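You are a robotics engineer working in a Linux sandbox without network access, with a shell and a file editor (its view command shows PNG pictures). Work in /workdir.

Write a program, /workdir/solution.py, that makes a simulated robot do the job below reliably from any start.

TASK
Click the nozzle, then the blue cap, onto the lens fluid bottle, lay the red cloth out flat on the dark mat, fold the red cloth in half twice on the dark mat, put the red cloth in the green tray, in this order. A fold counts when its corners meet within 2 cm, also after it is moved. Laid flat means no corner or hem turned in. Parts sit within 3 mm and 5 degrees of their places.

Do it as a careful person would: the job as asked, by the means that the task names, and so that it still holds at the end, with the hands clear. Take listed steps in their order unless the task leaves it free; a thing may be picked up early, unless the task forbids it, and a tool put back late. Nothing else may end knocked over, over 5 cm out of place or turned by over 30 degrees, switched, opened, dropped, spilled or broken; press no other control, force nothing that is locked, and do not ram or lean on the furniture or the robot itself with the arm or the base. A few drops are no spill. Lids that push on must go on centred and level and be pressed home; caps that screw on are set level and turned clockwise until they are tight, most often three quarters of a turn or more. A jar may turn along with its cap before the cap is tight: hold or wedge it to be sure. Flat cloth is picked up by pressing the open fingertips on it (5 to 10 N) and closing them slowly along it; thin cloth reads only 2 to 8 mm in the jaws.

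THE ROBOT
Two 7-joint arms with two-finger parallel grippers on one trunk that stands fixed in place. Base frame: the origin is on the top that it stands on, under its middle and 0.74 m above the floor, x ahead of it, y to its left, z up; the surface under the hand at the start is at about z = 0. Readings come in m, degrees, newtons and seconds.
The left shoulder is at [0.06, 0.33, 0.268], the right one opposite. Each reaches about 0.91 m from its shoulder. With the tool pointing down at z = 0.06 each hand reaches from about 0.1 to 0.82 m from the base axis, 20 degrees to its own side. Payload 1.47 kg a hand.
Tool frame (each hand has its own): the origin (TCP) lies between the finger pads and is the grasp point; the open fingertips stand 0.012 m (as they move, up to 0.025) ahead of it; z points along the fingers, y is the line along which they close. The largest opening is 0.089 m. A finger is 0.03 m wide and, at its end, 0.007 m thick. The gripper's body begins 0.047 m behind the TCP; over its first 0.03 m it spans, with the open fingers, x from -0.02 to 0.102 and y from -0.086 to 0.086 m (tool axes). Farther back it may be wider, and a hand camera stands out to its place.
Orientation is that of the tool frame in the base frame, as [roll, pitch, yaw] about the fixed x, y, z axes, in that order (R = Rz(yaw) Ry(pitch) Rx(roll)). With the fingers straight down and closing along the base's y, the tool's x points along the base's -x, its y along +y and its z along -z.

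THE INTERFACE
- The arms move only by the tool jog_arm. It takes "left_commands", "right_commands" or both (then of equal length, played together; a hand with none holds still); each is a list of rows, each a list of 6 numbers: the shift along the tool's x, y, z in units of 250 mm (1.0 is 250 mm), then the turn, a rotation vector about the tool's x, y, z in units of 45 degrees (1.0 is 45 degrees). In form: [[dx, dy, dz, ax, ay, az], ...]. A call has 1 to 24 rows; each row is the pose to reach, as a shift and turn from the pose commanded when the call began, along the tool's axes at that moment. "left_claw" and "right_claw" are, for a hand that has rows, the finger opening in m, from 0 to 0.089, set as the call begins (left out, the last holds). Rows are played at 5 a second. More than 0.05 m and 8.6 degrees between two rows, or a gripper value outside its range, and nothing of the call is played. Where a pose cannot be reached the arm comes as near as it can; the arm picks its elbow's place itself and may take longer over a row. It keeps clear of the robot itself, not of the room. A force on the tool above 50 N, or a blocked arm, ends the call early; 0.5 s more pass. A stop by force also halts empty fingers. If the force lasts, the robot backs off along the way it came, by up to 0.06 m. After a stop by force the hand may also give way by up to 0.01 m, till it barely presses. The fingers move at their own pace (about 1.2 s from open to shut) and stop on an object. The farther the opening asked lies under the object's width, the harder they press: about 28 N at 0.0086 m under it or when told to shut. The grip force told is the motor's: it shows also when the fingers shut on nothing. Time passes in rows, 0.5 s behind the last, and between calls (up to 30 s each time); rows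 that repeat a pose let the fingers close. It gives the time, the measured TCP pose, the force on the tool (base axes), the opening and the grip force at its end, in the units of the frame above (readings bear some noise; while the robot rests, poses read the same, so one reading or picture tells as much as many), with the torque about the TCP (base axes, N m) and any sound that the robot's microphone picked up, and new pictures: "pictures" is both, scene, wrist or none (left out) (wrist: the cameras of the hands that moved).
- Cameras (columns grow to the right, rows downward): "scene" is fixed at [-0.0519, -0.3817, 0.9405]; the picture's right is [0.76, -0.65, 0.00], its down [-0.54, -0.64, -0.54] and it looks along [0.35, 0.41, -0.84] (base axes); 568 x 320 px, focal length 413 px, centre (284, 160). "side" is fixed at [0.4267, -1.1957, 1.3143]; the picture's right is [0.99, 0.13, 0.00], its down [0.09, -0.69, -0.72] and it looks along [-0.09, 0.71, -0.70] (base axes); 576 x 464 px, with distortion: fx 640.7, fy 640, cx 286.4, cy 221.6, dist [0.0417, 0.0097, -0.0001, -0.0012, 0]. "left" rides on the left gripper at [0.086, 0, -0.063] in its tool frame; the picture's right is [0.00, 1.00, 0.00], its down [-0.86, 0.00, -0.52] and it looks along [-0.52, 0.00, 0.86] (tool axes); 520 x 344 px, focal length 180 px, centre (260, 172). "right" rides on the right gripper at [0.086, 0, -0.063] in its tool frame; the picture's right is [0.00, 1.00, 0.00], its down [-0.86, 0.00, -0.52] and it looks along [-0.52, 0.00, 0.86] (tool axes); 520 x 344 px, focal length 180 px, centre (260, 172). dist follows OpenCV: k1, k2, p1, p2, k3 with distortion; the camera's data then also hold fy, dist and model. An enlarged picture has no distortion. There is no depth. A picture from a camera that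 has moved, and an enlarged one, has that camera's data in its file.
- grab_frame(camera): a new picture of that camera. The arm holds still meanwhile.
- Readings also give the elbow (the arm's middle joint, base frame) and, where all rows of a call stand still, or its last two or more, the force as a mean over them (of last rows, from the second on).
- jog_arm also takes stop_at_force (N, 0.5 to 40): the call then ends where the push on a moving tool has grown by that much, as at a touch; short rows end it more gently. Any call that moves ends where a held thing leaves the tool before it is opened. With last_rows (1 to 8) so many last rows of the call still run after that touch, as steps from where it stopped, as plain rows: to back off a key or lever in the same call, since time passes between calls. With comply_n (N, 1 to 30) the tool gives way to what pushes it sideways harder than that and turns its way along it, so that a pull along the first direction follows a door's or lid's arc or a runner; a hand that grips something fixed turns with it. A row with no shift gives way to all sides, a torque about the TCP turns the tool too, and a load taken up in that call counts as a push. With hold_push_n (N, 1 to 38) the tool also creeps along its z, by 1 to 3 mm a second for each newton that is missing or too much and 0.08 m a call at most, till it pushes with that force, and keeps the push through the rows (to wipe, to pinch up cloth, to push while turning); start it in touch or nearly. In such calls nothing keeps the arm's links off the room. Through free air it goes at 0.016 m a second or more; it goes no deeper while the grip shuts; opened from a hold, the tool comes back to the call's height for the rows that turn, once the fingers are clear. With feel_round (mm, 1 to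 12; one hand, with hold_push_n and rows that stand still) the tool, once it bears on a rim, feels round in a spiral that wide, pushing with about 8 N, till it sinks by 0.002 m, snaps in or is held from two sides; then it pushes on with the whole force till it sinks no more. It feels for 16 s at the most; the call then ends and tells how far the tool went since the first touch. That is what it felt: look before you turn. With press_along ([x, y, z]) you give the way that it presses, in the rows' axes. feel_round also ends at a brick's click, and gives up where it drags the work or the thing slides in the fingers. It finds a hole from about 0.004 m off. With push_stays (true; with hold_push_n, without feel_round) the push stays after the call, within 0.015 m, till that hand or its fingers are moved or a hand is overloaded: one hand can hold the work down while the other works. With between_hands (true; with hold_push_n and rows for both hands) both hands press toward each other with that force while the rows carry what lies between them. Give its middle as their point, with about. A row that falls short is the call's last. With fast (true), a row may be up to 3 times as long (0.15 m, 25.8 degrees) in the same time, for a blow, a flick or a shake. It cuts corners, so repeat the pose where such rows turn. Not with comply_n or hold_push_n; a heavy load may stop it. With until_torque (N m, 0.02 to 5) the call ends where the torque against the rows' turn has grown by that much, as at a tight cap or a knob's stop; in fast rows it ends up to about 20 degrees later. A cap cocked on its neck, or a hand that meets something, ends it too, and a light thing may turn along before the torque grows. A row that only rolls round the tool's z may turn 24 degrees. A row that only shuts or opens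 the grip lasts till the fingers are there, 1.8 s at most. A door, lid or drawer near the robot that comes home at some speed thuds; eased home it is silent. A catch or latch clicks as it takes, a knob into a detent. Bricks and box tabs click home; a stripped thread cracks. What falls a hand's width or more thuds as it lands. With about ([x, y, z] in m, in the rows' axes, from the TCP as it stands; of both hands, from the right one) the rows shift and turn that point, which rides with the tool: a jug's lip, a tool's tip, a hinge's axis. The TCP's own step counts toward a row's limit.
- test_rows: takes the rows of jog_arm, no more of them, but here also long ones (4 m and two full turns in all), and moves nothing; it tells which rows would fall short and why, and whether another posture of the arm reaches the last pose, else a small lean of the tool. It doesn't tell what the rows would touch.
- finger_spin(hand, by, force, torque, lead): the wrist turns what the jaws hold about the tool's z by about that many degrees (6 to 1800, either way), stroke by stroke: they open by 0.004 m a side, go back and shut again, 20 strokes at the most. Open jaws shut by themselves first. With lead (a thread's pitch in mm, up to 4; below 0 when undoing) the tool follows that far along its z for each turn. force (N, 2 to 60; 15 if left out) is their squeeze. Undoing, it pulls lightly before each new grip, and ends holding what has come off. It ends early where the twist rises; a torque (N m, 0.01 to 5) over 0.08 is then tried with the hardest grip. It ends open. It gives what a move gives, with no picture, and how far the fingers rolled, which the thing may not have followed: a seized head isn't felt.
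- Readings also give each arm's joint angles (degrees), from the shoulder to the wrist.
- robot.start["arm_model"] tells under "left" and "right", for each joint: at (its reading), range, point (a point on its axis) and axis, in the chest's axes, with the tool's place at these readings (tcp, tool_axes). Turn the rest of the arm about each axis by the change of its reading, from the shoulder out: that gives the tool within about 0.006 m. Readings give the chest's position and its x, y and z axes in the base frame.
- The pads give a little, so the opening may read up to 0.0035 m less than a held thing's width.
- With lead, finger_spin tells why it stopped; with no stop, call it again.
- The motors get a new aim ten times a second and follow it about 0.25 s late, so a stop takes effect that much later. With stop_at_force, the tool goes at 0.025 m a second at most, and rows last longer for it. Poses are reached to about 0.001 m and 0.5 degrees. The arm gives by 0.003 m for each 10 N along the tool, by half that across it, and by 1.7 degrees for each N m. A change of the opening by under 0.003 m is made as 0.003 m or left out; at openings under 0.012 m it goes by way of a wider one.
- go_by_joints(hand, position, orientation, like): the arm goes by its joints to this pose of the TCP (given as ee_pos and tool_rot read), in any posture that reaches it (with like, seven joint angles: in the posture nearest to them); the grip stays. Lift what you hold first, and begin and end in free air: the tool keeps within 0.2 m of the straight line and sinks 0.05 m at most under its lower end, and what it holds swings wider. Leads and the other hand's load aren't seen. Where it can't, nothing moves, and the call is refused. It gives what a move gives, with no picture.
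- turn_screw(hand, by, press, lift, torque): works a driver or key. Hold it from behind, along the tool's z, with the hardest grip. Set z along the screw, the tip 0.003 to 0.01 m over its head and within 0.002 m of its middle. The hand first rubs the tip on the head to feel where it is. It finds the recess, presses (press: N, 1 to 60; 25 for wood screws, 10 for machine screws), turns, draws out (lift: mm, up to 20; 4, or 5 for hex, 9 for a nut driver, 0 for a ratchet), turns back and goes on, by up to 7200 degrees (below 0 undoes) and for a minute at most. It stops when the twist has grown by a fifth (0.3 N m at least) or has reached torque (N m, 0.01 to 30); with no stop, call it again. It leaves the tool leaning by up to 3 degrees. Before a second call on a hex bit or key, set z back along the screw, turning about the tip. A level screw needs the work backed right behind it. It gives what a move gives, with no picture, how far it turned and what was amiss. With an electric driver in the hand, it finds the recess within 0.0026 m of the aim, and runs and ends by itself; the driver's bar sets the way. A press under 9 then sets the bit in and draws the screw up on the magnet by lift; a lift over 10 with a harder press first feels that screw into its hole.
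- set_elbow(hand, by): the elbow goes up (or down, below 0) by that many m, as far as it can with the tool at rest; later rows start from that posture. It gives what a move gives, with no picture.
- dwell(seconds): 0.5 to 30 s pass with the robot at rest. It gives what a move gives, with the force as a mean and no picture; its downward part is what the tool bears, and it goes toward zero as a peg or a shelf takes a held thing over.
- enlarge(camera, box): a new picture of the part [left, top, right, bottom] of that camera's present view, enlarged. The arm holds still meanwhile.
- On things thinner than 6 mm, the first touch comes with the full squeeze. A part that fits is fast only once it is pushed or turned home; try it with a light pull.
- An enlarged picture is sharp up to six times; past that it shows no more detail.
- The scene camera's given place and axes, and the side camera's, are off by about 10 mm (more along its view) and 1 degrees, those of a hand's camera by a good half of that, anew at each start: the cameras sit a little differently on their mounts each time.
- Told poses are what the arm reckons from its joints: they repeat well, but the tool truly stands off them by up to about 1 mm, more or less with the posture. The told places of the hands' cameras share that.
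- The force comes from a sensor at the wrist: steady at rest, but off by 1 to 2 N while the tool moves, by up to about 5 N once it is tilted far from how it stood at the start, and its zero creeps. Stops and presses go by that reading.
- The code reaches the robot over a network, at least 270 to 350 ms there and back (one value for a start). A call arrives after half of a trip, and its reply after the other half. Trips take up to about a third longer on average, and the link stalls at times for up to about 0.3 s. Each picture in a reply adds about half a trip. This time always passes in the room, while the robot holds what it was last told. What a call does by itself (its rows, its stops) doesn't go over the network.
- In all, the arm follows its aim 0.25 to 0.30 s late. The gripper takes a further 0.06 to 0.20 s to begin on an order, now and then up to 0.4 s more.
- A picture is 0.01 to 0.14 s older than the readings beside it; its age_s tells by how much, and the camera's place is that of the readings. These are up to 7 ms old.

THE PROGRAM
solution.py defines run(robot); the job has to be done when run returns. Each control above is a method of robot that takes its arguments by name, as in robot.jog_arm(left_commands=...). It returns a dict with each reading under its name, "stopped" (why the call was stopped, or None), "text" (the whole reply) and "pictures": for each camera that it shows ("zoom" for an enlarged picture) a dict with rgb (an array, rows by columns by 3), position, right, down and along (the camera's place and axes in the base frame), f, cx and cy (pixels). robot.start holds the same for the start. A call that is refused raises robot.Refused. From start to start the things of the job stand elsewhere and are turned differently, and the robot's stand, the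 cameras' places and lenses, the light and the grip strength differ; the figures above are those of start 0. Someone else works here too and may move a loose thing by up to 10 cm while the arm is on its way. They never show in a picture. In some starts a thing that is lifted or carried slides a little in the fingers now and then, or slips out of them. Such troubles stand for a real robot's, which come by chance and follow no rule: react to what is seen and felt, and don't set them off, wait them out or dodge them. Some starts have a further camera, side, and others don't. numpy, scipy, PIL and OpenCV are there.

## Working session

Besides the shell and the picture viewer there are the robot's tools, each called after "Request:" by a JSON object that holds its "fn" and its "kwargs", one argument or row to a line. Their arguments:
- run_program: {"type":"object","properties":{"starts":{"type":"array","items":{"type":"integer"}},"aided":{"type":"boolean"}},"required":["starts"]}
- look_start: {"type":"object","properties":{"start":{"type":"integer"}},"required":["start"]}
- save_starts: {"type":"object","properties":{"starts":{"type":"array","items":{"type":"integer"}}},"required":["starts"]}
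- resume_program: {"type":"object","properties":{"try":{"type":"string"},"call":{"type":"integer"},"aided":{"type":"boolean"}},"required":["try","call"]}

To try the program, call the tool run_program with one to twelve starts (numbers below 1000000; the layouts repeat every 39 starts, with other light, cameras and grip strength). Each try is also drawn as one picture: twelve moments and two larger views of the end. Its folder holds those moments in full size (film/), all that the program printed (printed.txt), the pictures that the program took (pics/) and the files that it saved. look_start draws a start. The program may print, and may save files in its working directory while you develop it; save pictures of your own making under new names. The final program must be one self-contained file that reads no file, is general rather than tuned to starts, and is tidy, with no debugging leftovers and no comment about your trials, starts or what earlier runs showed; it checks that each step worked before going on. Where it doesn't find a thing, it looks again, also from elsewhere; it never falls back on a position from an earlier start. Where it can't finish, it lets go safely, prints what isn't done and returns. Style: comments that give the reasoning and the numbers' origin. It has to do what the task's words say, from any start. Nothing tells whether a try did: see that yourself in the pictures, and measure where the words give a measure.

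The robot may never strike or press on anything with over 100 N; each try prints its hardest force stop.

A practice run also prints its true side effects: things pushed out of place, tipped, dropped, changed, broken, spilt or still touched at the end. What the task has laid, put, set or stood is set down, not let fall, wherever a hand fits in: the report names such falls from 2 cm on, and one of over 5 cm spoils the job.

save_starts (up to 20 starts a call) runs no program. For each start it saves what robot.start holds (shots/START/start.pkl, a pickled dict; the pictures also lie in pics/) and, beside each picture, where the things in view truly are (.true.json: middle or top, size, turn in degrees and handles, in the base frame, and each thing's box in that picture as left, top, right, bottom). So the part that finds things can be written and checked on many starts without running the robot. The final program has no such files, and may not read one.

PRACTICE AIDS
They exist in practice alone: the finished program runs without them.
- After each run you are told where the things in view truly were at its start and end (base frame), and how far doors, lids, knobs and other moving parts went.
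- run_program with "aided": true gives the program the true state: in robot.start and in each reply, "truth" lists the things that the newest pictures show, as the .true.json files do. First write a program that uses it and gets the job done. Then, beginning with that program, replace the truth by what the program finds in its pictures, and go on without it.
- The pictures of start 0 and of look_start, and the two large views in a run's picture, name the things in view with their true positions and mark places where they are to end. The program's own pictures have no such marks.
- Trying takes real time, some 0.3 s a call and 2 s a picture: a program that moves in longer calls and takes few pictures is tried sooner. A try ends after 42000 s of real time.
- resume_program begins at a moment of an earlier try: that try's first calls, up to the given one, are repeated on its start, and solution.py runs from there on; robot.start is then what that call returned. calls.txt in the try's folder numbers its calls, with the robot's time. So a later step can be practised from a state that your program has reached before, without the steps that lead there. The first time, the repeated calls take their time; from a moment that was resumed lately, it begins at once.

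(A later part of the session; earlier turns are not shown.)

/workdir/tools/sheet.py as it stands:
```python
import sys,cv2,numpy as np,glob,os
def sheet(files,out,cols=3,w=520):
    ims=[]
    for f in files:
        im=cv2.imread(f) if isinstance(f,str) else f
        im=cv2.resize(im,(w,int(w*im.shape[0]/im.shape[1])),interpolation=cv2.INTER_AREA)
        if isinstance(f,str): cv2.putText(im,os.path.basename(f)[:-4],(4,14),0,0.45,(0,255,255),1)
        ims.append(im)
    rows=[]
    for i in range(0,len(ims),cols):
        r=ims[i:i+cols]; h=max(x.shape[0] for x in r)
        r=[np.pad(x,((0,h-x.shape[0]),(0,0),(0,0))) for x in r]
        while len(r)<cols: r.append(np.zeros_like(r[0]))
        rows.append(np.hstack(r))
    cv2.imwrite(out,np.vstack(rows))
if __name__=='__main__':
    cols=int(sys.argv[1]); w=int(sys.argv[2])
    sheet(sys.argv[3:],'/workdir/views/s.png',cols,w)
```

```bash
cd /workdir && cat dev/clothsee.py dev/hooks.py dev/r36.py dev/r37.py dev/res2.py
```

```text
SIDE = 0.29     # the cloth is a square of this side as it lies,
TAUT = 0.296    # and of this with its ripples pulled out
DIAGONAL = SIDE * np.sqrt(2)


class Tip:
    """A point where the cloth's outline turns outward sharply."""

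    def __init__(self, shape, index):
        line, count = shape.line, len(shape.line)
        self.index = index
        fits = []
        for way in (1, -1):
            arm = line[(index + way * np.arange(3, 15)) % count]
            middle = arm.mean(axis=0)
            axis = np.linalg.svd(arm - middle)[2][0]
            fits.append((middle, axis * np.sign(axis @ (arm[-1] - arm[0]))))
        (p, a), (q, b) = fits
        self.arms = (a, b)
        self.angle = float(np.degrees(np.arccos(np.clip(a @ b, -1, 1))))
        self.inward = unit(a + b + 0.01 * left_of(a - b))
        self.xy = line[index]
        apex = p + a * np.linalg.lstsq(np.c_[a, -b], q - p, rcond=None)[0][0]
        if dist(apex, self.xy) < 0.005:
            self.xy = apex
        # The odds of a true corner lying flat fall with the sheen and with the angle's distance from
        # a right one (a logistic fit on tips whose kind was known).
        odds = np.exp(-2.7 - min(abs(self.angle - 88), 40) / 19) / (self.sheen(shape) + 0.005)
        self.chance = odds / (1 + odds)
        self.square = 72 < self.angle < 108 and self.chance > 0.3
        self.turned_in = 0.0    # how much of each hem is folded away, if this is a dog-eared corner

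    def sheen(self, shape):
        """How pale the rim is near the tip: a fold shines where it turns down, a hem doesn't."""
        near = (self.index + np.arange(-14, 15)) % len(shape.line)
        inward = np.array([unit(left_of(shape.line[(k + 2) % len(shape.line)] - shape.line[k - 2])) for k in near])
        # Cuts across the outline, from 4 mm outside to 10 mm inside.
        rgb = shape.plan.sample(shape.line[near, None] + np.linspace(-0.004, 0.01, 15)[:, None] * inward[:, None]) + 1
        pale = rgb[..., 1:].mean(axis=-1)
        rim = pale[:, 3:10].max(axis=1) - np.maximum(pale[:, 0], pale[:, -3:].mean(axis=1))
        body = (pale / rgb[..., 0])[:, 7:]
        return np.maximum(rim, 0).mean() / np.median(rgb[:, -4:, 0]) + np.clip(body - np.percentile(body, 20), 0, 1).mean()


class Shape:
    """The cloth as one picture shows it from above."""

    def __init__(self, plan, mask):
        self.plan, self.mask = plan, mask
        self.area = mask.sum() * plan.step ** 2
        self.middle = plan.place(np.argwhere(mask).mean(axis=0)[::-1])
        raw = ndimage.gaussian_filter1d(plan.place(outline(mask)), 1.2, axis=0, mode="wrap")
        if cv2.contourArea(raw.astype(np.float32), oriented=True) < 0:
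            raw = raw[::-1]
        raw = np.vstack([raw, raw[:1]])
        run = np.r_[0, np.cumsum(np.linalg.norm(np.diff(raw, axis=0), axis=1))]
        # The outline runs counterclockwise with a point every 2 mm.
        self.line = np.stack([np.interp(np.arange(0, run[-1], 0.002), run, raw[:, k]) for k in (0, 1)], axis=1)
        ahead, behind = np.roll(self.line, -7, axis=0) - self.line, self.line - np.roll(self.line, 7, axis=0)
        turn = np.degrees(np.arctan2(behind[:, 0] * ahead[:, 1] - behind[:, 1] * ahead[:, 0],
                                     np.sum(behind * ahead, axis=1)))
        peaks = (turn > 35) & (turn == ndimage.maximum_filter1d(turn, 15, mode="wrap"))
        self.tips = [Tip(self, index) for index in np.flatnonzero(peaks)]
        self.whole = not (cv2.dilate(mask.astype(np.uint8), disc(4)) & ~plan.seen).any()
        self.corners = self.fit_corners()
        self.sides = np.linalg.norm(np.roll(self.corners, -1, axis=0) - self.corners, axis=1)
        self.missing = np.array([-self.depth(corner) for corner in self.corners])
        # A dog-ear cuts 10 mm or more off its corner and blunts it to about 128 degrees; wavy hems alone stay under 116.
        self.angles = np.array([self.corner_angle(corner) for corner in self.corners])
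        self.ears = (self.angles > 116) & (self.missing > 0.008)
        self.outermost = self.line[np.argmax(self.line @ (self.corners - self.middle).T, axis=0)]
        self.diagonals = np.linalg.norm(self.outermost[:2] - self.outermost[2:], axis=1)
        self.hems = np.linalg.norm(np.roll(self.outermost, -1, axis=0) - self.outermost, axis=1)
        self.box = np.sort(Rectangle.around(self.line).size)
        # Whether the cloth lies folded: here only if it is, roughly, a strip.
        self.layered = 0.11 < self.box[0] < 0.19 and 0.25 < self.box[1] < 0.33 and self.area > 0.8 * self.box.prod()

    def fit_corners(self):
        """Counterclockwise corners of the four straight lines that follow the outline best."""
        box = Rectangle.around(self.line).corners()
        corners = box
        for _ in range(2):
            along = np.roll(corners, -1, axis=0) - corners
            length = np.maximum(np.linalg.norm(along, axis=1), 1e-6)
            offset = self.line[:, None] - corners
            share = np.sum(offset * along, axis=2) / length ** 2
            away = np.abs(offset[..., 0] * along[:, 1] - offset[..., 1] * along[:, 0]) / length
            fits = []
            for side in range(4):
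                points = self.line[(away.argmin(axis=1) == side) & (np.abs(share[:, side] - 0.5) < 0.4)]
                if len(points) < 10:
                    return box
                fits.append(cv2.fitLine((points * 1000).astype(np.float32), cv2.DIST_HUBER, 1.0, 0.01, 0.01)[:, 0])
            corners = np.array([(a[2:] + a[:2] * np.linalg.lstsq(np.c_[a[:2], -b[:2]], b[2:] - a[2:], rcond=None)[0][0])
                                for a, b in zip(np.roll(fits, 1, axis=0), fits)], float) / 1000
            if np.abs(corners - box).max() > 0.05:
                return box
        return corners

    def corner_angle(self, corner):
        """The sharpest angle that the outline makes near a corner, over 24 mm to either side."""
        ahead, behind = np.roll(self.line, -12, axis=0) - self.line, np.roll(self.line, 12, axis=0) - self.line
        angles = np.degrees(np.arctan2(ahead[:, 0] * behind[:, 1] - ahead[:, 1] * behind[:, 0], np.sum(ahead * behind, axis=1)))
        away = np.linalg.norm(self.line - corner, axis=1)
        return float(np.min(angles[away < away.min() + 0.03] % 360))

    def corner_tip(self, k):
        """A corner of the open cloth as a tip; one that is turned in is put where it should be."""
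        tip = Tip(self, np.argmin(np.linalg.norm(self.line - self.corners[k], axis=1)))
        tip.k = "c%d" % k  #DEV
        if not tip.square or self.ears[k]:
            tip.angle, tip.square, tip.chance = 90.0, True, min(tip.chance, 0.3)
            tip.arms = tuple(unit(self.corners[(k + step) % 4] - self.corners[k]) for step in (1, -1))
        if self.ears[k]:
            tip.xy, tip.turned_in = self.corners[k], min(self.missing[k] * np.sqrt(2), 0.045)
        return tip

    def is_strip(self, slack=0.0):
        """Whether the cloth is folded once, neatly. Corners 2 cm apart make the strip 1 cm wider or longer."""
        return 0.143 < self.box[0] < 0.1545 + slack and 0.29 - 2 * slack < self.box[1] < 0.3065 + slack

    def is_packet(self):
        """Whether the cloth is folded twice, neatly. A layer that is 2 cm off sticks out or leaves a corner bare."""
        return 0.1465 < self.box[0] and self.box[1] < 0.157 and self.missing.max() < 0.0085

    def follow(self, tip, way):
        """Indices of the outline's points from a tip on, counterclockwise (way 1) or clockwise (-1)."""
        return (tip.index + way * np.arange(150)) % len(self.line)

    def straight_run(self, tip, way):
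        """How far from a tip the outline stays within 8 mm of a straight line."""
        points = self.line[self.follow(tip, way)] - tip.xy
        bent = (k for k in range(10, 150) if np.abs(points[:k] @ left_of(unit(points[k]))).max() > 0.008)
        return float(np.linalg.norm(points[next(bent, -1)]))

    def lane(self, side, share):
        """The ends of a line right across the cloth, from the opposite side to a place along this one."""
        a, b, c, d = np.roll(self.corners, -side, axis=0)
        return d + (c - d) * share, a + (b - a) * share

    def side_middle(self, side):
        """The middle of a side's own length. What the side falls short by lies in its ripples."""
        a, b = np.roll(self.outermost, -side, axis=0)[:2]
        way = unit(b - a)
        ripples = [self.roughness(end + left_of(way) * 0.012 + unit(other - end) * 0.012, (a + b) / 2 + left_of(way) * 0.012) ** 2
                   for end, other in ((a, b), (b, a))]
        return (a + b) / 2 + way * max(TAUT - dist(a, b), 0) / 2 * (ripples[1] - ripples[0]) / (sum(ripples) + 1e-6)

    def middle_line(self, side):
        """The ends of the line that halves the cloth, from the opposite side to this one."""
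        start, end = self.side_middle(side + 2), self.side_middle(side)
        return [start + unit(end - start) * run for run in self.span(start, end)]

    def span(self, start, end):
        """How far from `start` toward `end` the cloth begins and ends, in a band 4 mm wide."""
        way, offsets = unit(end - start), self.line - start
        runs = (offsets @ way)[np.abs(offsets @ left_of(way)) < 0.002]
        return (runs.min(), runs.max()) if len(runs) else (0.0, 0.0)

    def roughness(self, start, end):
        """How much the cloth's shading varies along a line; ridges and loose hems raise it."""
        light = np.log(self.plan.sample(np.linspace(start, end, 30)[None])[0, :, 0] + 5)
        return float(np.abs(np.diff(ndimage.gaussian_filter1d(light, 1))).sum())

    def depth(self, xy):
        """How far inside the outline a point lies (below 0: outside)."""
        return cv2.pointPolygonTest((self.line * 1000).astype(np.float32), tuple(np.asarray(xy) * 1000.0), True) / 1000


def find_cloth(picture, mat, around, reach, step=0.001, z=0.002):
    """The largest red patch near a place, or None. Other clothes lie left of the mat and don't count."""
    plan = Plan(picture, np.asarray(around) - reach, np.asarray(around) + reach, step, z)
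    rgb = cv2.GaussianBlur(plan.rgb, (0, 0), 0.7)
    red = redness(rgb) * plan.seen
    patches = blobs(cv2.morphologyEx((red > 0.2).astype(np.uint8), cv2.MORPH_OPEN, disc(2)))
    core = next((patch for patch in itertools.islice(patches, 3)
                 if np.all(plan.place(np.argwhere(patch).mean(axis=0)[::-1]) < mat.middle + 0.28)), None)
    if core is None or core.sum() * step ** 2 < 0.004:
        return None
    mask = red > 0.5 * np.median(red[core])
    # Where the cloth slopes away from the camera it shines pale pink, while the table is yellowish.
    r, g, b = np.moveaxis(rgb, -1, 0)
    pink = (r - g - np.abs(g - b) > 0.06 * r) & (g > 1.2 * np.median(g[core])) & plan.seen
    mask |= pink & (ndimage.distance_transform_edt(~mask) * step < 0.008)
    mask = cv2.morphologyEx(mask.astype(np.uint8), cv2.MORPH_CLOSE, disc(2))
    return Shape(plan, ndimage.binary_fill_holes(next(m for m in blobs(mask) if (m & core).any())))
# dev hooks (work with and without truth)
class Var:
    def __init__(s): s.rng=np.random.default_rng(0); s.now={}; s.k={}
    def pick(s,name,opts):
        v=opts[int(s.rng.integers(len(opts)))]; s.now[name]=v; LOG('PICK',name,v); return v
    def turn(s,name,opts):
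        k=s.k[name]=s.k.get(name,s.seed)+1; s.now[name]=opts[k%len(opts)]; LOG('PICK',name,s.now[name]); OUT.append('<%s>'%'ABCDEFGH'[k%len(opts)]); return s.now[name]
V=Var(); DATA=[]; COUNT=[0]; OUT=[]; ORDER=[None,0,None]; PEEK=[0]; LASTFLAT=[0]
def spread_of(C): return max(dist(a,b) for a in C for b in C)
def aided(b): return 'red cloth' in b.robot.truth
def skip_assembly(b):
    V.seed=SEEDS.get(variant(b.robot),variant(b.robot)); V.rng=np.random.default_rng(variant(b.robot)); LOG('VARIANT',variant(b.robot))
    if ASSEMBLE or not aided(b): return False
    b.room.things['bottle']=np.array(b.robot.truth['lens fluid bottle']['centre'][:2]); return True
def again(b): return aided(b) and b.reading['time']<AGAIN_UNTIL
def finish(b): pickle.dump(DATA,open('data.pkl','wb')); print(*OUT,'t%.0f'%b.reading['time'])
def result(w,sh,tag):
    if tag=='flat': OUT.append('| flat%d'%(COUNT[0]-LASTFLAT[0])); LOG('STAGE flat'); return
    LASTFLAT[0]=COUNT[0]; ok=sh.is_strip() if tag=='strip' else sh.is_strip(0.004) if tag=='again' else sh.is_packet(); sp=-1
    if aided(w.bench): D=sorted(dist(sh.C[i],sh.C[j]) for i in range(4) for j in range(i)); sp=1000*(D[1] if tag in('strip','again') else D[-1])
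    LOG('STAGE',tag,'spread %.0f'%sp,ok,'box',(sh.box*1000).round(1),'miss %.1f'%(1000*sh.missing.max())); OUT.append('%s%.0f%s'%(tag[0].upper(),sp,'' if ok else '!'))
def label(w,sh,pic,hand,tag):
    b=w.bench; COUNT[0]+=1; t=b.robot.truth.get('red cloth') or dict(own_corners=np.zeros((4,3)),lies_open=0,top_z=0); C=np.array(t['own_corners'])
    for tip in sh.tips:
        d=np.linalg.norm(C[:,:2]-tip.xy,axis=1); tip.k=int(np.argmin(d)) if d.min()<0.011 else None
    LOG('LOOK',COUNT[0],tag,'call',b.robot.n,'t',b.reading['time'],'area %.3f'%(sh.area/SIDE**2),'open',t['lies_open'],'top',t['top_z'],'sides',(sh.sides*1000).round(),'miss',(sh.missing*1000).round(),'d',[round(dist(C[i],C[j])*1000) for i,j in ((0,1),(1,2),(2,3),(3,0),(0,2),(1,3))],[(tp.k,round(tp.angle)) for tp in sh.tips],'hems',(sh.hems*1000).round())
    DATA.append(dict(tag=tag,n=COUNT[0],pic=pic.data,mount=b.mounts[hand],truth=t,mid=sh.middle))
    im=np.ascontiguousarray(np.clip(sh.plan.rgb,0,255).astype(np.uint8)[::-1,:,::-1]); w=V; w.im=im; w.plan=sh.plan; w.name=f'v_{COUNT[0]:02d}{tag}.jpg'; sh.C=C
    for q in C: x,y=sh.plan.cell(q[:2]).astype(int); cv2.circle(im,(x,len(im)-1-y),3,(0,255,255),-1)
    cv2.putText(im,'%.2f'%(t['lies_open'] or sh.area/.296**2),(420,40),0,1.1,(255,255,255),2); cv2.imwrite(w.name,im)
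    if tag=='flat' and b.reading['time']>UNTIL: raise Failed('time')
def mark(w,pts,note=''):
    w=V
    for p in pts: x,y=w.plan.cell(p).astype(int); cv2.circle(w.im,(x,len(w.im)-1-y),8,(255,255,0),2)
    cv2.putText(w.im,note,(10,505),0,1.1,(255,255,255),2); cv2.imwrite(w.name,w.im)
def sort_corners(w,sh,poses):
    if not aided(w.bench): return
    u=heading(bearing(poses)); e=-left_of(u); C=sh.C[:,:2]-midpoint(poses)
    if len(poses)==2: ORDER[0]=ORDER[2]=sorted(range(4),key=lambda k:(C[k]@u<0,C[k]@e<0)); ORDER[1]=1   # frontL backL frontR backR
    else: bottom=(ORDER[2][0],ORDER[2][2]); ORDER[0]=sorted(range(4),key=lambda k:(C[k]@e<0,(k not in bottom)==(C[k]@e>0))); ORDER[1]=2
    LOG('OFF before',ORDER[1],'e',(C[ORDER[0]]@e*1000).round().astype(int).tolist(),'u',(C[ORDER[0]]@u*1000).round().astype(int).tolist())
def offsets(w,tag,way):
    b=w.bench
    if not aided(b): return
    b.note(b.robot.grab_frame(camera='scene')); t=b.robot.truth['red cloth']; C=np.array(t['own_corners'])[ORDER[0]]; P=C[:,:2]-(b.aim['right'].xy if tag[0]=='c' else midpoint(b.aim))
    sp=spread_of(C) if ORDER[1]==2 else max(dist(C[0],C[1]),dist(C[2],C[3]))
    LOG('OFF',tag,ORDER[1],'e',(P@way*1000).round().astype(int).tolist(),'u',(P@left_of(way)*1000).round().astype(int).tolist(),'z',(C[:,2]*1000).round().astype(int).tolist(),'top',t['top_z'],'spread',round(sp*1000))
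def peek(w,tag,hand='right'):
    b=w.bench
    if not aided(b): return
    pic=b.picture(hand); pose=b.measured(hand)
    box=pose.p+np.array(list(itertools.product((0.015,),(-0.055,0.055),(-0.012,0.075))))@pose.R.T
    z=b.close_up(hand,pic,box,0); PEEK[0]+=1; cv2.imwrite(f'p_{PEEK[0]:03d}_{tag}.jpg',z.rgb[:,:,::-1])
    DATA.append(dict(tag='peek_'+tag,n=PEEK[0],pic=z.data,mount=b.mounts[hand],truth=b.robot.truth['red cloth'],pose=(pose.p,pose.R)))
SEEDS={}; ASSEMBLE=False; AGAIN_UNTIL=0; UNTIL=1e9

LAYS={'A':((0.235,0.165,0),(0.225,0.135,0),(0.16,0.115,0),(0.065,0.03,1),(0.022,0.003,1)),
      'B':((0.235,0.165,1),(0.225,0.13,1),(0.16,0.11,1),(0.065,0.03,1),(0.022,0.003,1)),
      'C':((0.235,0.165,1.6),(0.225,0.125,1.6),(0.16,0.105,1.6),(0.065,0.03,1.35),(0.022,0.003,1)),
      'D':((0.26,0.165,1),(0.25,0.128,1),(0.15,0.118,1),(0.065,0.03,1),(0.022,0.003,1)),
      'E':((0.235,0.165,0),(0.225,0.135,0),(0.16,0.12,0),(0.145,0.11,1.6),(0.065,0.03,1.35),(0.022,0.003,1))}
TRIALS=''; V.now['lay']='B'
def lay_variant(th):
    L=LAYS['A' if th<0.01 else V.now['lay']]; return [(a,h+th*(k>=len(L)-2),t) for k,(a,h,t) in enumerate(L)]
def trial_lays(fo,poses,ridge,end,th,tilt,hang0):
    b=fo.bench
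    if not (TRIALS and aided(b) and ORDER[1]==2): return hang0
    way=heading(ridge-90); keep=V.now['lay']; fo.carry(hang0,speed=0.1,turn=25,rest=2); k=V.seed%len(TRIALS)
    for name in TRIALS[k:]+TRIALS[:k]:
        V.now['lay']=name; hang,lay,brush=fo.fold_path(poses,ridge,end,th,tilt); room=fo.path_room(lay)
        if room<0 or not b.can_go(by_hand(lay)): LOG('LAY',name,'no room %.3f'%room); continue
        fo.carry(lay[:1],speed=0.1,turn=25,rest=3); offsets(fo,'h'+name,way); fo.carry(lay[1:],speed=0.12,turn=30,rest=1); offsets(fo,'l'+name,way)
        fo.carry([carried(hang[-1],end-way*0.05,0.11),carried(hang[-1],end-way*0.08,0.20),hang[-1]],speed=0.12,turn=30,rest=2)
    V.now['lay']=keep; return hang0[-1:]
def probe_data(fo,shape,depths):
    b=fo.bench
    for corner in fo.loose:
        d=unit(corner-shape.middle); k=int(np.argmin(np.linalg.norm(shape.corners-corner,axis=1)))
        e,u=unit(shape.corners[k]-shape.corners[k-1]),unit(shape.corners[k]-shape.corners[(k+1)%4]); d=unit(e+u)
        near=shape.line[np.linalg.norm(shape.line-corner,axis=1)<0.06]; tip=np.linalg.solve(np.array([e,u]),[(near@e).max(),(near@u).max()])
        C=sorted(shape.C,key=lambda q:dist(q[:2],tip))[:4//len(fo.loose)]
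        opts=[]
        for hand,flip in itertools.product(HANDS,(90,-90)):
            P=[by_fingertips(hand,tip-d*(c/1414-0.007),azimuth(d)+flip) for c in depths]
            opts.append((min(min(fo.grip_room({hand:p}) for p in P),0.01)-10*strain({hand:P[0]}),hand,P))
        room,hand,P=max(opts,key=lambda o:o[0])
        if room<-0.003: LOG('PROBE no room'); continue
        fo.hover({hand:P[0]}); b.move({hand:P[0].but(z=0.045)},claw=0.0,rest=3); out=[]
        for c,p in zip(depths,P):
            b.move({hand:p.but(z=0.04)},speed=0.08,rest=1); b.touch(hand,p); r=[c]
            for F in (0,3,8):
                b.stay([hand],4,**(dict(hold_push_n=F) if F else {})); r+=[float(round(b.measured(hand).z*1000,1)),float(round(b.force(hand)[2],1))]
            out.append(tuple(r)); b.shift([hand],up=0.016,speed=0.08)
        LOG('PROBE',hand,'lean',P[0].lean.round(),'in',[(round(1000*(tip-q[:2])@e),round(1000*(tip-q[:2])@u)) for q in C],'z',out); fo.withdraw([hand])
def redo(b): return False
def corners(b): b.note(b.robot.grab_frame(camera='scene')); return np.array(b.robot.truth['red cloth']['own_corners'])[ORDER[0]]
RELAYS=2; FORCE=False
def lag(fo,grip,tag,line):
    b=fo.bench; hand,=grip
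    if not aided(b): return
    C=corners(b); D=(C-C.mean(axis=0))*1000; f=lambda v:' '.join('%3.0f'%x for x in v); u=D[:,:2]@heading(line); tip=b.aim[hand].p+FINGERTIP*b.aim[hand].R[:,2]; o=1000*(C.mean(axis=0)-tip)
    LOG('ST %-6s way %s | u %s | z %s | OI %3.0f FB %3.0f %3.0f | ptp %2.0f spread %2.0f | at %3.0f %3.0f w %.0f'%(tag,f(D[:,:2]@heading(line-90)),f(u),f(D[:,2]),u[0]+u[3],u[1]-u[2],u[0]-u[3],np.ptp(u),1000*spread_of(C),o[:2]@heading(line),o[2],b.opening(hand)*1e4))
UNTIL=520; FORCE=True; RELAYS=1
RESUME='051_start10'
def experiment(fo,closed,s):
    b=fo.bench; shape=fo.view_strip(closed); e=heading(azimuth(closed)-90)
    ORDER[2]=sorted(range(4),key=lambda k:((shape.C[k,:2]-shape.middle)@e<0,shape.C[k,2]))
    front=fo.fold_again(shape,closed); shape=fo.view_packet(front); result(fo,shape,'packet')
    for k in range(s.get('n',1)):
        front=fo.lay_again(shape,front); shape=fo.view_packet(front); result(fo,shape,'packet')
    if s.get('tray'): fo.stow(shape,front)
import glob,os,re
def resume(robot):
    run='/workdir/runs/'+RESUME; log=open(run+'/log.txt').read()
    b=Bench(Spy(robot)); r=b.room
    l=[l for l in log.split('\n') if l.startswith('CALIB')][-1]; b.mounts=eval(l[l.index('{'):],{'array':np.array}); mid=np.array(re.findall(r'\[([^\]]*)\]',l)[0].split(),float); r.mat=Rectangle(mid,0,(.45,.5))
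    l=[l for l in log.split('\n') if l.startswith('TRAY')][0]; r.tray=Rectangle(np.array(re.findall(r'\[([^\]]*)\]',l)[0].split(),float),float(l.split(']')[1].split()[0]),(.222,.222))
    b.note(b.robot.grab_frame(camera='scene')); T=b.robot.truth; s=int(run.split('start')[-1])%39
    for f in glob.glob(f'/workdir/shots/{s}/pics/*.true.json'):
        for q in json.load(open(f))['things']: T.setdefault(q['name'],q)
    r.things['bottle']=np.array(T['lens fluid bottle']['centre'][:2]); r.things['cloth']=np.array(T['red cloth']['centre'][:2])
    b.parking['left']=Pose((0.26,max(0.48,mid[1]+0.36)),0.28,10); V.seed=0
    f=[l for l in log.split('\n') if l.startswith('FOLD1')]
    return b,heading(float(f[0].split()[1])-90)
def pop():
    L=[l for l in open('/workdir/queue.txt') if l.strip()]; open('/workdir/queue.txt','w').writelines(L[1:]); return eval('dict(%s)'%L[0]),L[0].strip()
def run(robot):
    b,closed=resume(robot); spec,text=pop(); LOG('SPEC',text); print(text); fo=Folder(b)
    try: experiment(fo,closed,spec)
    except Exception: LOG("EXC", traceback.format_exc()); print("BUG")
    finish(b)
```

```bash
cd /workdir && cat tools/f1b.py; ls runs | tail -40 | tr '\n' ' '; for d in runs/080_*; do echo $d; grep -E "FOLD1|OFF .* 1 |STAGE strip" $d/log.txt | cut -c1-170; done
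```

```text
import sys,re; sys.argv=['x']; exec(open('/workdir/tools/dry.py').read().split("if __name__")[0])
R=[]
for f in sorted(sum((glob.glob('/workdir/runs/%s*/data.pkl'%r) for r in '044,045,046,047,048,049,051,059,061'.split(',')),[])):
  st=int(f.split('start')[1].split('/')[0]); b=Dry(st); D={d['n']:d for d in pickle.load(open(f,'rb')) if 'mid' in d}
  L=open(f.replace('data.pkl','log.txt')).read().split('\n')
  for i,l in enumerate(L):
    if not l.startswith('FOLD1'): continue
    n=int([x for x in L[:i] if x.startswith('LOOK')][-1].split()[1]); d=D[n]
    bef=[x for x in L[i:i+3] if x.startswith('OFF before')]; hung=[x for x in L[i:i+45] if x.startswith('OFF hung 1')]
    if not bef or not hung: continue
    e0,u0=[np.array(eval(a))/1000 for a in re.findall(r'\[([^\]]*)\]',bef[0])]; z=eval(re.findall(r'\[([^\]]*)\]',hung[0])[2])
    br=float(l.split(']')[1].split()[0]); u=heading(br); e=-left_of(u)
    sh=find_cloth(Picture(d['pic'],d['mount']),b.room.mat,d['mid'],0.26); C=np.array(d['truth']['own_corners'])[:,:2]; m=C.mean(0)
    C=C[sorted(range(4),key=lambda k:((C[k]-m)@u<0,(C[k]-m)@e<0))]
    out=sh.line[np.argmax(sh.line@(sh.corners-sh.middle).T,axis=0)]; O=np.array([min(out,key=lambda o:dist(o,c)) for c in C])
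    for h in (0,2):
        mid=(e0[h]+e0[h+1])/2; err=((O[h]+O[h+1]-C[h]-C[h+1])/2)@e; ln=dist(C[h],C[h+1]); inn=u*(1 if h else -1)*0.012
        a,c=O[h]+inn,O[h+1]+inn; light=np.log(sh.plan.sample(np.linspace(a,c,100)[None,4:-4])[0,:,0]+5); light=ndimage.gaussian_filter1d(light,1); light-=ndimage.gaussian_filter1d(light,8); rf,rb=(light[:46]**2).sum(),(light[46:]**2).sum()
        shift=max(.297-ln,0)/2*(rf-rb)/(rf+rb+0.002)
        R.append((z[h]-z[h+1],f[14:17],st,n,h,round(mid*1000,1),round(err*1000,1),round(ln*1000),round(shift*1000,1)))
A=np.array([[r[0],r[5],r[6],r[7],r[8]] for r in R]); print(len(R),'mid',A[:,1].mean(),A[:,1].std(),'err of outermost',A[:,2].mean(),A[:,2].std())
for r in sorted(R):
    if abs(r[0])>9 or abs(r[5]+r[8])>7: print(*r)
ok=abs(A[:,0])<12; print(np.linalg.lstsq(np.c_[A[ok][:,[1,4]],np.ones(ok.sum())],A[ok,0],rcond=None)[0])
063_start10 064_start10 065_start10 066_start10 067_start10 068_start10 069_start10 070_start10 071_start10 072_start10 073_start10 074_start10 075_start0 075_start1 075_start11 075_start14 075_start15 075_start16 075_start19 075_start2 075_start3 075_start6 075_start7 075_start8 076_start10 077_start10 078_start10 079_start10 080_start1 080_start10 080_start11 080_start14 080_start18 080_start19 080_start2 080_start24 080_start26 080_start7 080_start8 080_start9 runs/080_start1
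FOLD1 125 [0.4554 0.2211] 178 tilt 35
OFF before 1 e [146, -143, 146, -145] u [149, 139, -139, -143]
OFF hung 1 e [8, 6, 9, 7] u [145, 136, -144, -153] z [32, 33, 37, 39] top 0.18 spread 10
OFF laid 1 e [-146, -146, -130, -131] u [140, 137, -153, -158] z [6, 7, 1, 3] top 0.02 spread 6
OFF released 1 e [-146, -146, -108, -90] u [129, 117, -160, -171] z [5, 8, 2, 2] top 0.016 spread 21
STAGE strip spread 21 False box [153.1 308.5] miss 14.4
runs/080_start10
FOLD1 125 [0.4343 0.2212] 90 tilt 35
OFF before 1 e [146, -141, 148, -148] u [149, 152, -142, -144]
OFF hung 1 e [8, -5, 13, 4] u [147, 159, -141, -136] z [33, 51, 31, 33] top 0.18 spread 26
OFF laid 1 e [-146, -126, -139, -140] u [146, 158, -145, -139] z [1, 1, 1, 2] top 0.02 spread 23
OFF released 1 e [-143, -124, -136, -137] u [146, 157, -145, -139] z [1, 1, 1, 2] top 0.014 spread 22
STAGE strip spread 22 True box [150.7 304.6] miss 11.0
runs/080_start11
runs/080_start14
FOLD1 125 [0.445  0.1921] 90 tilt 35
OFF before 1 e [145, -141, 145, -144] u [146, 152, -146, -141]
OFF hung 1 e [-1, -2, 16, -2] u [146, 151, -142, -141] z [32, 33, 31, 35] top 0.179 spread 18
OFF laid 1 e [-142, -145, -140, -139] u [145, 150, -145, -144] z [1, 1, 1, 2] top 0.021 spread 5
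OFF released 1 e [-140, -142, -137, -136] u [146, 150, -145, -144] z [1, 1, 1, 2] top 0.011 spread 4
STAGE strip spread 4 True box [150.1 300.2] miss 2.7
runs/080_start18
FOLD1 125 [0.4631 0.193 ] 91 tilt 35
OFF before 1 e [149, -140, 149, -145] u [141, 148, -148, -146]
OFF hung 1 e [-1, -1, 18, 4] u [139, 146, -148, -148] z [35, 32, 32, 33] top 0.18 spread 14
OFF laid 1 e [-143, -146, -137, -138] u [139, 144, -150, -150] z [1, 1, 1, 1] top 0.019 spread 6
OFF released 1 e [-140, -143, -134, -135] u [139, 144, -150, -150] z [1, 1, 1, 1] top 0.008 spread 7
STAGE strip spread 7 True box [151.  300.3] miss 4.5
runs/080_start19
runs/080_start2
runs/080_start24
FOLD1 125 [0.4545 0.2216] 178 tilt 35
OFF before 1 e [148, -139, 149, -146] u [141, 142, -147, -148]
OFF hung 1 e [5, -3, 0, -8] u [144, 144, -136, -145] z [33, 34, 30, 30] top 0.179 spread 12
OFF laid 1 e [-144, -146, -133, -134] u [140, 139, -153, -154] z [1, 2, 1, 3] top 0.019 spread 2
OFF released 1 e [-143, -144, -114, -113] u [134, 133, -158, -157] z [1, 2, 1, 3] top 0.012 spread 2
STAGE strip spread 2 True box [150.  297.7] miss 5.5
runs/080_start26
FOLD1 125 [0.4633 0.1718] 91 tilt 35
OFF before 1 e [149, -139, 149, -146] u [142, 152, -143, -143]
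OFF hung 1 e [6, 6, 20, 6] u [143, 155, -141, -141] z [33, 37, 34, 32] top 0.18 spread 15
OFF laid 1 e [-139, -138, -137, -142] u [145, 153, -145, -143] z [1, 1, 1, 1] top 0.019 spread 9
OFF released 1 e [-137, -136, -135, -139] u [144, 153, -144, -143] z [1, 1, 1, 1] top 0.015 spread 9
STAGE strip spread 9 True box [150. 303.] miss 13.4
runs/080_start7
FOLD1 133 [0.4488 0.1991] 176 tilt 35
OFF before 1 e [147, -149, 145, -138] u [147, 147, -139, -145]
OFF hung 1 e [6, 1, -8, -23] u [148, 143, -142, -140] z [31, 30, 34, 39] top 0.179 spread 16
OFF laid 1 e [-147, -148, -134, -129] u [145, 142, -147, -147] z [1, 1, 2, 18] top 0.019 spread 17
OFF released 1 e [-144, -145, -131, -126] u [145, 142, -147, -148] z [1, 1, 2, 18] top 0.018 spread 17
STAGE strip spread 17 True box [152.8 301.2] miss 6.4
runs/080_start8
FOLD1 125 [0.4647 0.1913] 96 tilt 35
OFF before 1 e [144, -146, 148, -141] u [152, 140, -142, -144]
OFF hung 1 e [-4, -5, 10, 3] u [148, 146, -143, -142] z [33, 33, 30, 32] top 0.179 spread 7
OFF laid 1 e [-144, -146, -137, -138] u [146, 143, -147, -147] z [1, 1, 1, 2] top 0.019 spread 4
OFF released 1 e [-141, -143, -134, -135] u [146, 143, -147, -147] z [1, 1, 1, 2] top 0.009 spread 4
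STAGE strip spread 4 True box [149.1 300.6] miss 4.6
runs/080_start9
FOLD1 125 [0.4649 0.2119] 92 tilt 35
OFF before 1 e [148, -146, 146, -142] u [146, 142, -149, -149]
OFF hung 1 e [6, 3, -1, 0] u [147, 143, -145, -148] z [33, 34, 34, 34] top 0.18 spread 5
OFF laid 1 e [-145, -146, -133, -134] u [145, 140, -152, -153] z [1, 2, 1, 2] top 0.02 spread 5
OFF released 1 e [-142, -143, -131, -131] u [145, 140, -151, -153] z [1, 2, 1, 2] top 0.01 spread 5
STAGE strip spread 5 True box [148.5 301.6] miss 3.5
```

```bash
cd /workdir && for d in runs/075_*; do echo $d; grep -E "FOLD1|OFF (before|hung|rel).* 1 |STAGE strip" $d/log.txt | cut -c1-130; done; for s in 1 10 7; do ls runs/080_start$s/v_* | tail -8| tr '\n' ' '; done
```

```text
runs/075_start0
FOLD1 125 [0.4245 0.2215] 93 tilt 35
OFF before 1 e [144, -141, 147, -136] u [148, 150, -143, -145]
OFF hung 1 e [-6, -7, 16, 3] u [145, 150, -143, -144] z [35, 34, 32, 37] top 0.18 spread 14
OFF released 1 e [-143, -143, -135, -132] u [145, 148, -148, -147] z [4, 4, 1, 1] top 0.009 spread 4
STAGE strip spread 4 True box [148.2 301. ] miss 2.5
runs/075_start1
FOLD1 125 [0.4554 0.2212] 180 tilt 35
OFF before 1 e [145, -144, 137, -146] u [136, 137, -153, -154]
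OFF hung 1 e [5, -6, 20, -14] u [129, 128, -128, -156] z [34, 34, 45, 39] top 0.183 spread 44
OFF released 1 e [-141, -143, -94, -96] u [115, 114, -143, -172] z [1, 4, 1, 3] top 0.015 spread 29
STAGE strip spread 29 True box [152.1 297.3] miss 17.1
runs/075_start11
FOLD1 125 [0.4633 0.2222] 92 tilt 35
OFF before 1 e [148, -140, 146, -142] u [146, 147, -148, -149]
OFF hung 1 e [11, 5, -8, -8] u [148, 144, -145, -151] z [35, 35, 33, 35] top 0.18 spread 8
OFF released 1 e [-139, -143, -132, -130] u [144, 140, -152, -157] z [1, 1, 1, 1] top 0.012 spread 6
STAGE strip spread 6 True box [149.4 301.5] miss 3.8
runs/075_start14
FOLD1 125 [0.4452 0.1917] 91 tilt 35
OFF before 1 e [146, -142, 146, -138] u [148, 149, -146, -146]
OFF hung 1 e [-5, -7, 14, 8] u [145, 152, -145, -145] z [31, 32, 32, 34] top 0.18 spread 6
OFF released 1 e [-142, -144, -137, -137] u [145, 150, -148, -148] z [1, 1, 1, 1] top 0.009 spread 5
STAGE strip spread 5 True box [149.8 301.2] miss 2.1
runs/075_start15
FOLD1 125 [0.4747 0.2013] 88 tilt 35
OFF before 1 e [138, -145, 147, -148] u [149, 146, -144, -139]
OFF hung 1 e [0, -1, -1, -3] u [151, 144, -141, -140] z [34, 31, 34, 32] top 0.179 spread 7
OFF released 1 e [-140, -144, -130, -135] u [148, 142, -146, -142] z [1, 1, 1, 5] top 0.015 spread 7
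STAGE strip spread 7 True box [150.6 299.3] miss 10.8
runs/075_start16
FOLD1 125 [0.5045 0.2009] 90 tilt 35
OFF before 1 e [146, -142, 142, -143] u [143, 143, -148, -146]
OFF hung 1 e [10, -6, 4, 1] u [148, 146, -147, -142] z [39, 40, 33, 33] top 0.18 spread 16
OFF released 1 e [-130, -137, -130, -131] u [147, 140, -148, -145] z [1, 5, 1, 2] top 0.021 spread 11
STAGE strip spread 11 True box [150.7 301.2] miss 11.0
runs/075_start19
FOLD1 125 [0.4654 0.1898] 94 tilt 35
OFF before 1 e [141, -148, 147, -140] u [154, 144, -137, -142]
OFF hung 1 e [-6, -11, 2, -10] u [155, 147, -136, -143] z [38, 33, 32, 35] top 0.178 spread 14
OFF released 1 e [-135, -141, -133, -133] u [154, 145, -140, -145] z [1, 9, 1, 5] top 0.017 spread 13
STAGE strip spread 13 True box [148.7 302.8] miss 8.9
runs/075_start2
FOLD1 125 [0.4632 0.1823] 88 tilt 35
OFF before 1 e [146, -134, 146, -138] u [140, 149, -149, -139]
OFF hung 1 e [10, -6, 7, -8] u [143, 149, -146, -141] z [40, 37, 30, 36] top 0.181 spread 18
OFF released 1 e [-127, -139, -137, -132] u [129, 145, -148, -146] z [1, 1, 1, 13] top 0.013 spread 21
STAGE strip spread 21 True box [149.4 300.3] miss 5.9
runs/075_start3
runs/075_start6
runs/075_start7
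FOLD1 133 [0.449  0.1993] 94 tilt 35
OFF before 1 e [146, -140, 146, -148] u [148, 142, -145, -144]
OFF hung 1 e [15, -16, 16, -11] u [146, 139, -144, -145] z [32, 42, 34, 33] top 0.18 spread 33
OFF released 1 e [-143, -134, -133, -134] u [143, 138, -148, -149] z [1, 14, 2, 9] top 0.014 spread 17
STAGE strip spread 17 True box [151.9 302.4] miss 2.3
runs/075_start8
FOLD1 125 [0.4646 0.1913] 88 tilt 35
OFF before 1 e [144, -144, 143, -147] u [148, 147, -145, -139]
OFF hung 1 e [0, -7, 13, 9] u [147, 151, -142, -137] z [38, 36, 31, 36] top 0.181 spread 8
OFF released 1 e [-138, -142, -134, -136] u [146, 146, -147, -146] z [1, 2, 1, 1] top 0.007 spread 4
STAGE strip spread 4 True box [150.5 299.4] miss 4.9
runs/080_start1/v_05flat.jpg runs/080_start1/v_06flat.jpg runs/080_start1/v_07flat.jpg runs/080_start1/v_08flat.jpg runs/080_start1/v_09flat.jpg runs/080_start1/v_10flat.jpg runs/080_start1/v_11strip.jpg runs/080_start1/v_12flat.jpg runs/080_start10/v_04flat.jpg runs/080_start10/v_05flat.jpg runs/080_start10/v_06flat.jpg runs/080_start10/v_07strip.jpg runs/080_start10/v_08packet.jpg runs/080_start10/v_09packet.jpg runs/080_start10/v_10packet.jpg runs/080_start10/v_11packet.jpg runs/080_start7/v_03flat.jpg runs/080_start7/v_04flat.jpg runs/080_start7/v_05flat.jpg runs/080_start7/v_06strip.jpg runs/080_start7/v_07packet.jpg runs/080_start7/v_08packet.jpg runs/080_start7/v_09packet.jpg runs/080_start7/v_10packet.jpg 
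```

```bash
cd /workdir && python3 tools/sheet.py 4 400 runs/080_start1/v_10flat.jpg runs/080_start1/v_11strip.jpg runs/080_start10/v_06flat.jpg runs/080_start10/v_07strip.jpg $(ls runs/075_start1/v_*strip.jpg | head -1) $(ls runs/075_start2/v_*strip.jpg| head -1) $(ls runs/080_start24/v_*strip.jpg| head -1) runs/080_start7/v_06strip.jpg; grep -n -A22 FOLD1 runs/080_start1/log.txt | cut -c1-200 | head -50
```

```text
250:FOLD1 125 [0.4554 0.2211] 178 tilt 35
251-OFF before 1 e [146, -143, 146, -145] u [149, 139, -139, -143]
252-  #224 go_by_joints t494.2 real1291 {'hand': 'left'} | l n0 [0.2697, 0.1677, 0.1996] F[-0.3, -0.3, 0.8] w0.0888 g0.1 J[26, -42, 10, 157, 8, 65, 29] 
253-  #225 go_by_joints t498.3 real1294 {'hand': 'right'} | r n0 [0.3537, -0.0296, 0.1999] F[0.2, 0.2, 0.2] w0.0883 g0.1 J[49, -8, -4, 130, -1, 58, -132] 
254-  #226 go_by_joints t500.8 real1295 {'hand': 'right'} | r n0 [0.5399, 0.1605, 0.1997] F[0.2, 0.1, 0.0] w0.0883 g0.0 J[46, 44, -1, 59, 0, 73, -133] 
255-  #227 jog_arm t502.8 real1297 {'left_claw': 0.043, 'right_claw': 0.043} | l n5 [0.276, 0.1685, 0.0509] F[-0.2, -0.5, 0.7] w0.0427 g0.0 J[25, -17, 14, 169, 9, 29, 29] | r n5 [0.5326, 0.1608, 0.049
256-  #228 jog_arm t505.1 real1300 {'stop_at_force': 3} | l n9 [0.2761, 0.1687, 0.0256] F[-0.4, -0.2, 1.7] w0.0427 g0.6 J[24, -10, 15, 169, 8, 21, 30] stopped in row 7 (left hand): the force on the to
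257-  #229 jog_arm t507.5 real1305 {'stop_at_force': 3} | r n9 [0.5323, 0.1608, 0.0244] F[0.3, 0.4, 0.9] w0.0432 g0.0 J[45, 57, 1, 65, -1, 58, -132] stopped in row 7 (right hand): the force on the too
258-  #230 jog_arm t509.0 real1308 {'hold_push_n': 7} | l n3 [0.2772, 0.1678, 0.0255] F[-1.5, 0.1, 8.6] w0.0427 g1.3 J[24, -10, 15, 169, 8, 21, 30] | r n3 [0.5335, 0.1617, 0.024] F[-1.1, -0.8, 6.8] w0
259-  #231 jog_arm t510.9 real1312 {'hold_push_n': 7, 'left_claw': 0.0305, 'right_claw': 0.0305} | l n2 [0.2771, 0.1676, 0.0264] F[0.6, -0.5, 7.6] w0.0293 g0.1 J[24, -10, 15, 169, 8, 21, 30] | r n2 [0
260-  #232 jog_arm t512.4 real1316 {'hold_push_n': 7, 'left_claw': 0.018, 'right_claw': 0.018} | l n2 [0.2767, 0.1674, 0.0268] F[0.4, -0.7, 7.8] w0.0163 g0.5 J[24, -10, 15, 169, 8, 21, 30] | r n2 [0.5
261-  #233 jog_arm t514.4 real1322 {'hold_push_n': 7, 'left_claw': 0.0055, 'right_claw': 0.0055} | l n2 [0.2766, 0.1683, 0.0264] F[-0.3, -0.3, 6.3] w0.0041 g0.1 J[23, -10, 16, 169, 7, 21, 31] | r n2 [
262-  #234 jog_arm t520.3 real1343 {'left_claw': 0.0, 'right_claw': 0.0} | l n1 [0.2766, 0.168, 0.0263] F[0.3, -0.6, 3.8] w0.0019 g27.9 J[24, -10, 15, 169, 7, 22, 30] | r n1 [0.5324, 0.1609, 0.0251] F
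263-  #235 jog_arm t521.6 real1348 {} | l n2 [0.2755, 0.1689, 0.0442] F[-0.3, -0.3, 0.5] w0.0019 g27.8 J[24, -16, 15, 169, 9, 27, 29] | r n2 [0.5306, 0.1597, 0.0384] F[0.0, 0.3, 0.1] w0.0024 g3.0 J[45
264-PINCH [('left', 0.0019, 27.8), ('right', 0.0024, 3.0)]
265-  #236 jog_arm t523.6 real1355 {} | l n5 [0.2771, 0.1668, 0.1004] F[-0.2, -0.3, 0.4] w0.0019 g27.8 J[25, -28, 13, 166, 9, 42, 29] | r n5 [0.533, 0.1608, 0.1013] F[0.1, 0.1, -0.1] w0.0024 g3.0 J[45
266-  #237 jog_arm t529.4 real1377 {} | l n24 [0.1886, 0.1923, 0.1897] F[0.0, -0.5, 0.6] w0.0019 g28.0 J[44, -64, 3, 168, 2, 76, -11] | r n24 [0.3372, -0.0195, 0.1913] F[0.0, 0.3, 0.0] w0.0024 g3.0 J[
267-  #238 jog_arm t530.8 real1381 {} | l n2 [0.1886, 0.1924, 0.1898] F[-0.1, -0.3, 0.4] w0.0019 g28.0 J[44, -64, 3, 168, 2, 76, -11] | r n2 [0.3373, -0.0194, 0.1914] F[-0.1, 0.2, 0.1] w0.0024 g2.5 J[
268-OFF hung 1 e [8, 6, 9, 7] u [145, 136, -144, -153] z [32, 33, 37, 39] top 0.18 spread 10
269-  #240 jog_arm t535.2 real1399 {} | l n15 [0.3757, 0.322, 0.0292] F[0.8, -0.4, 0.9] w0.0019 g28.2 J[34, 24, -43, 132, 32, 69, -88] | r n15 [0.5237, 0.1104, 0.0289] F[0.3, 0.1, 0.0] w0.0024 g3.1 J[
270-OFF laid 1 e [-146, -146, -130, -131] u [140, 137, -153, -158] z [6, 7, 1, 3] top 0.02 spread 6
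271-  #242 jog_arm t537.4 real1406 {'left_claw': 0.022, 'right_claw': 0.022} | l n2 [0.3755, 0.322, 0.0295] F[0.2, -1.0, 2.3] w0.0221 g0.1 J[34, 24, -43, 132, 32, 69, -88] | r n2 [0.5235, 0.1102, 0.02
272-  #243 jog_arm t539.7 real1410 {} | l n7 [0.4054, 0.3434, 0.0907] F[0.7, -0.3, 1.0] w0.0221 g0.1 J[32, 20, -45, 124, 25, 79, -84] | r n7 [0.5535, 0.1318, 0.0913] F[0.3, 0.1, -0.1] w0.0223 g0.0 J[4
```

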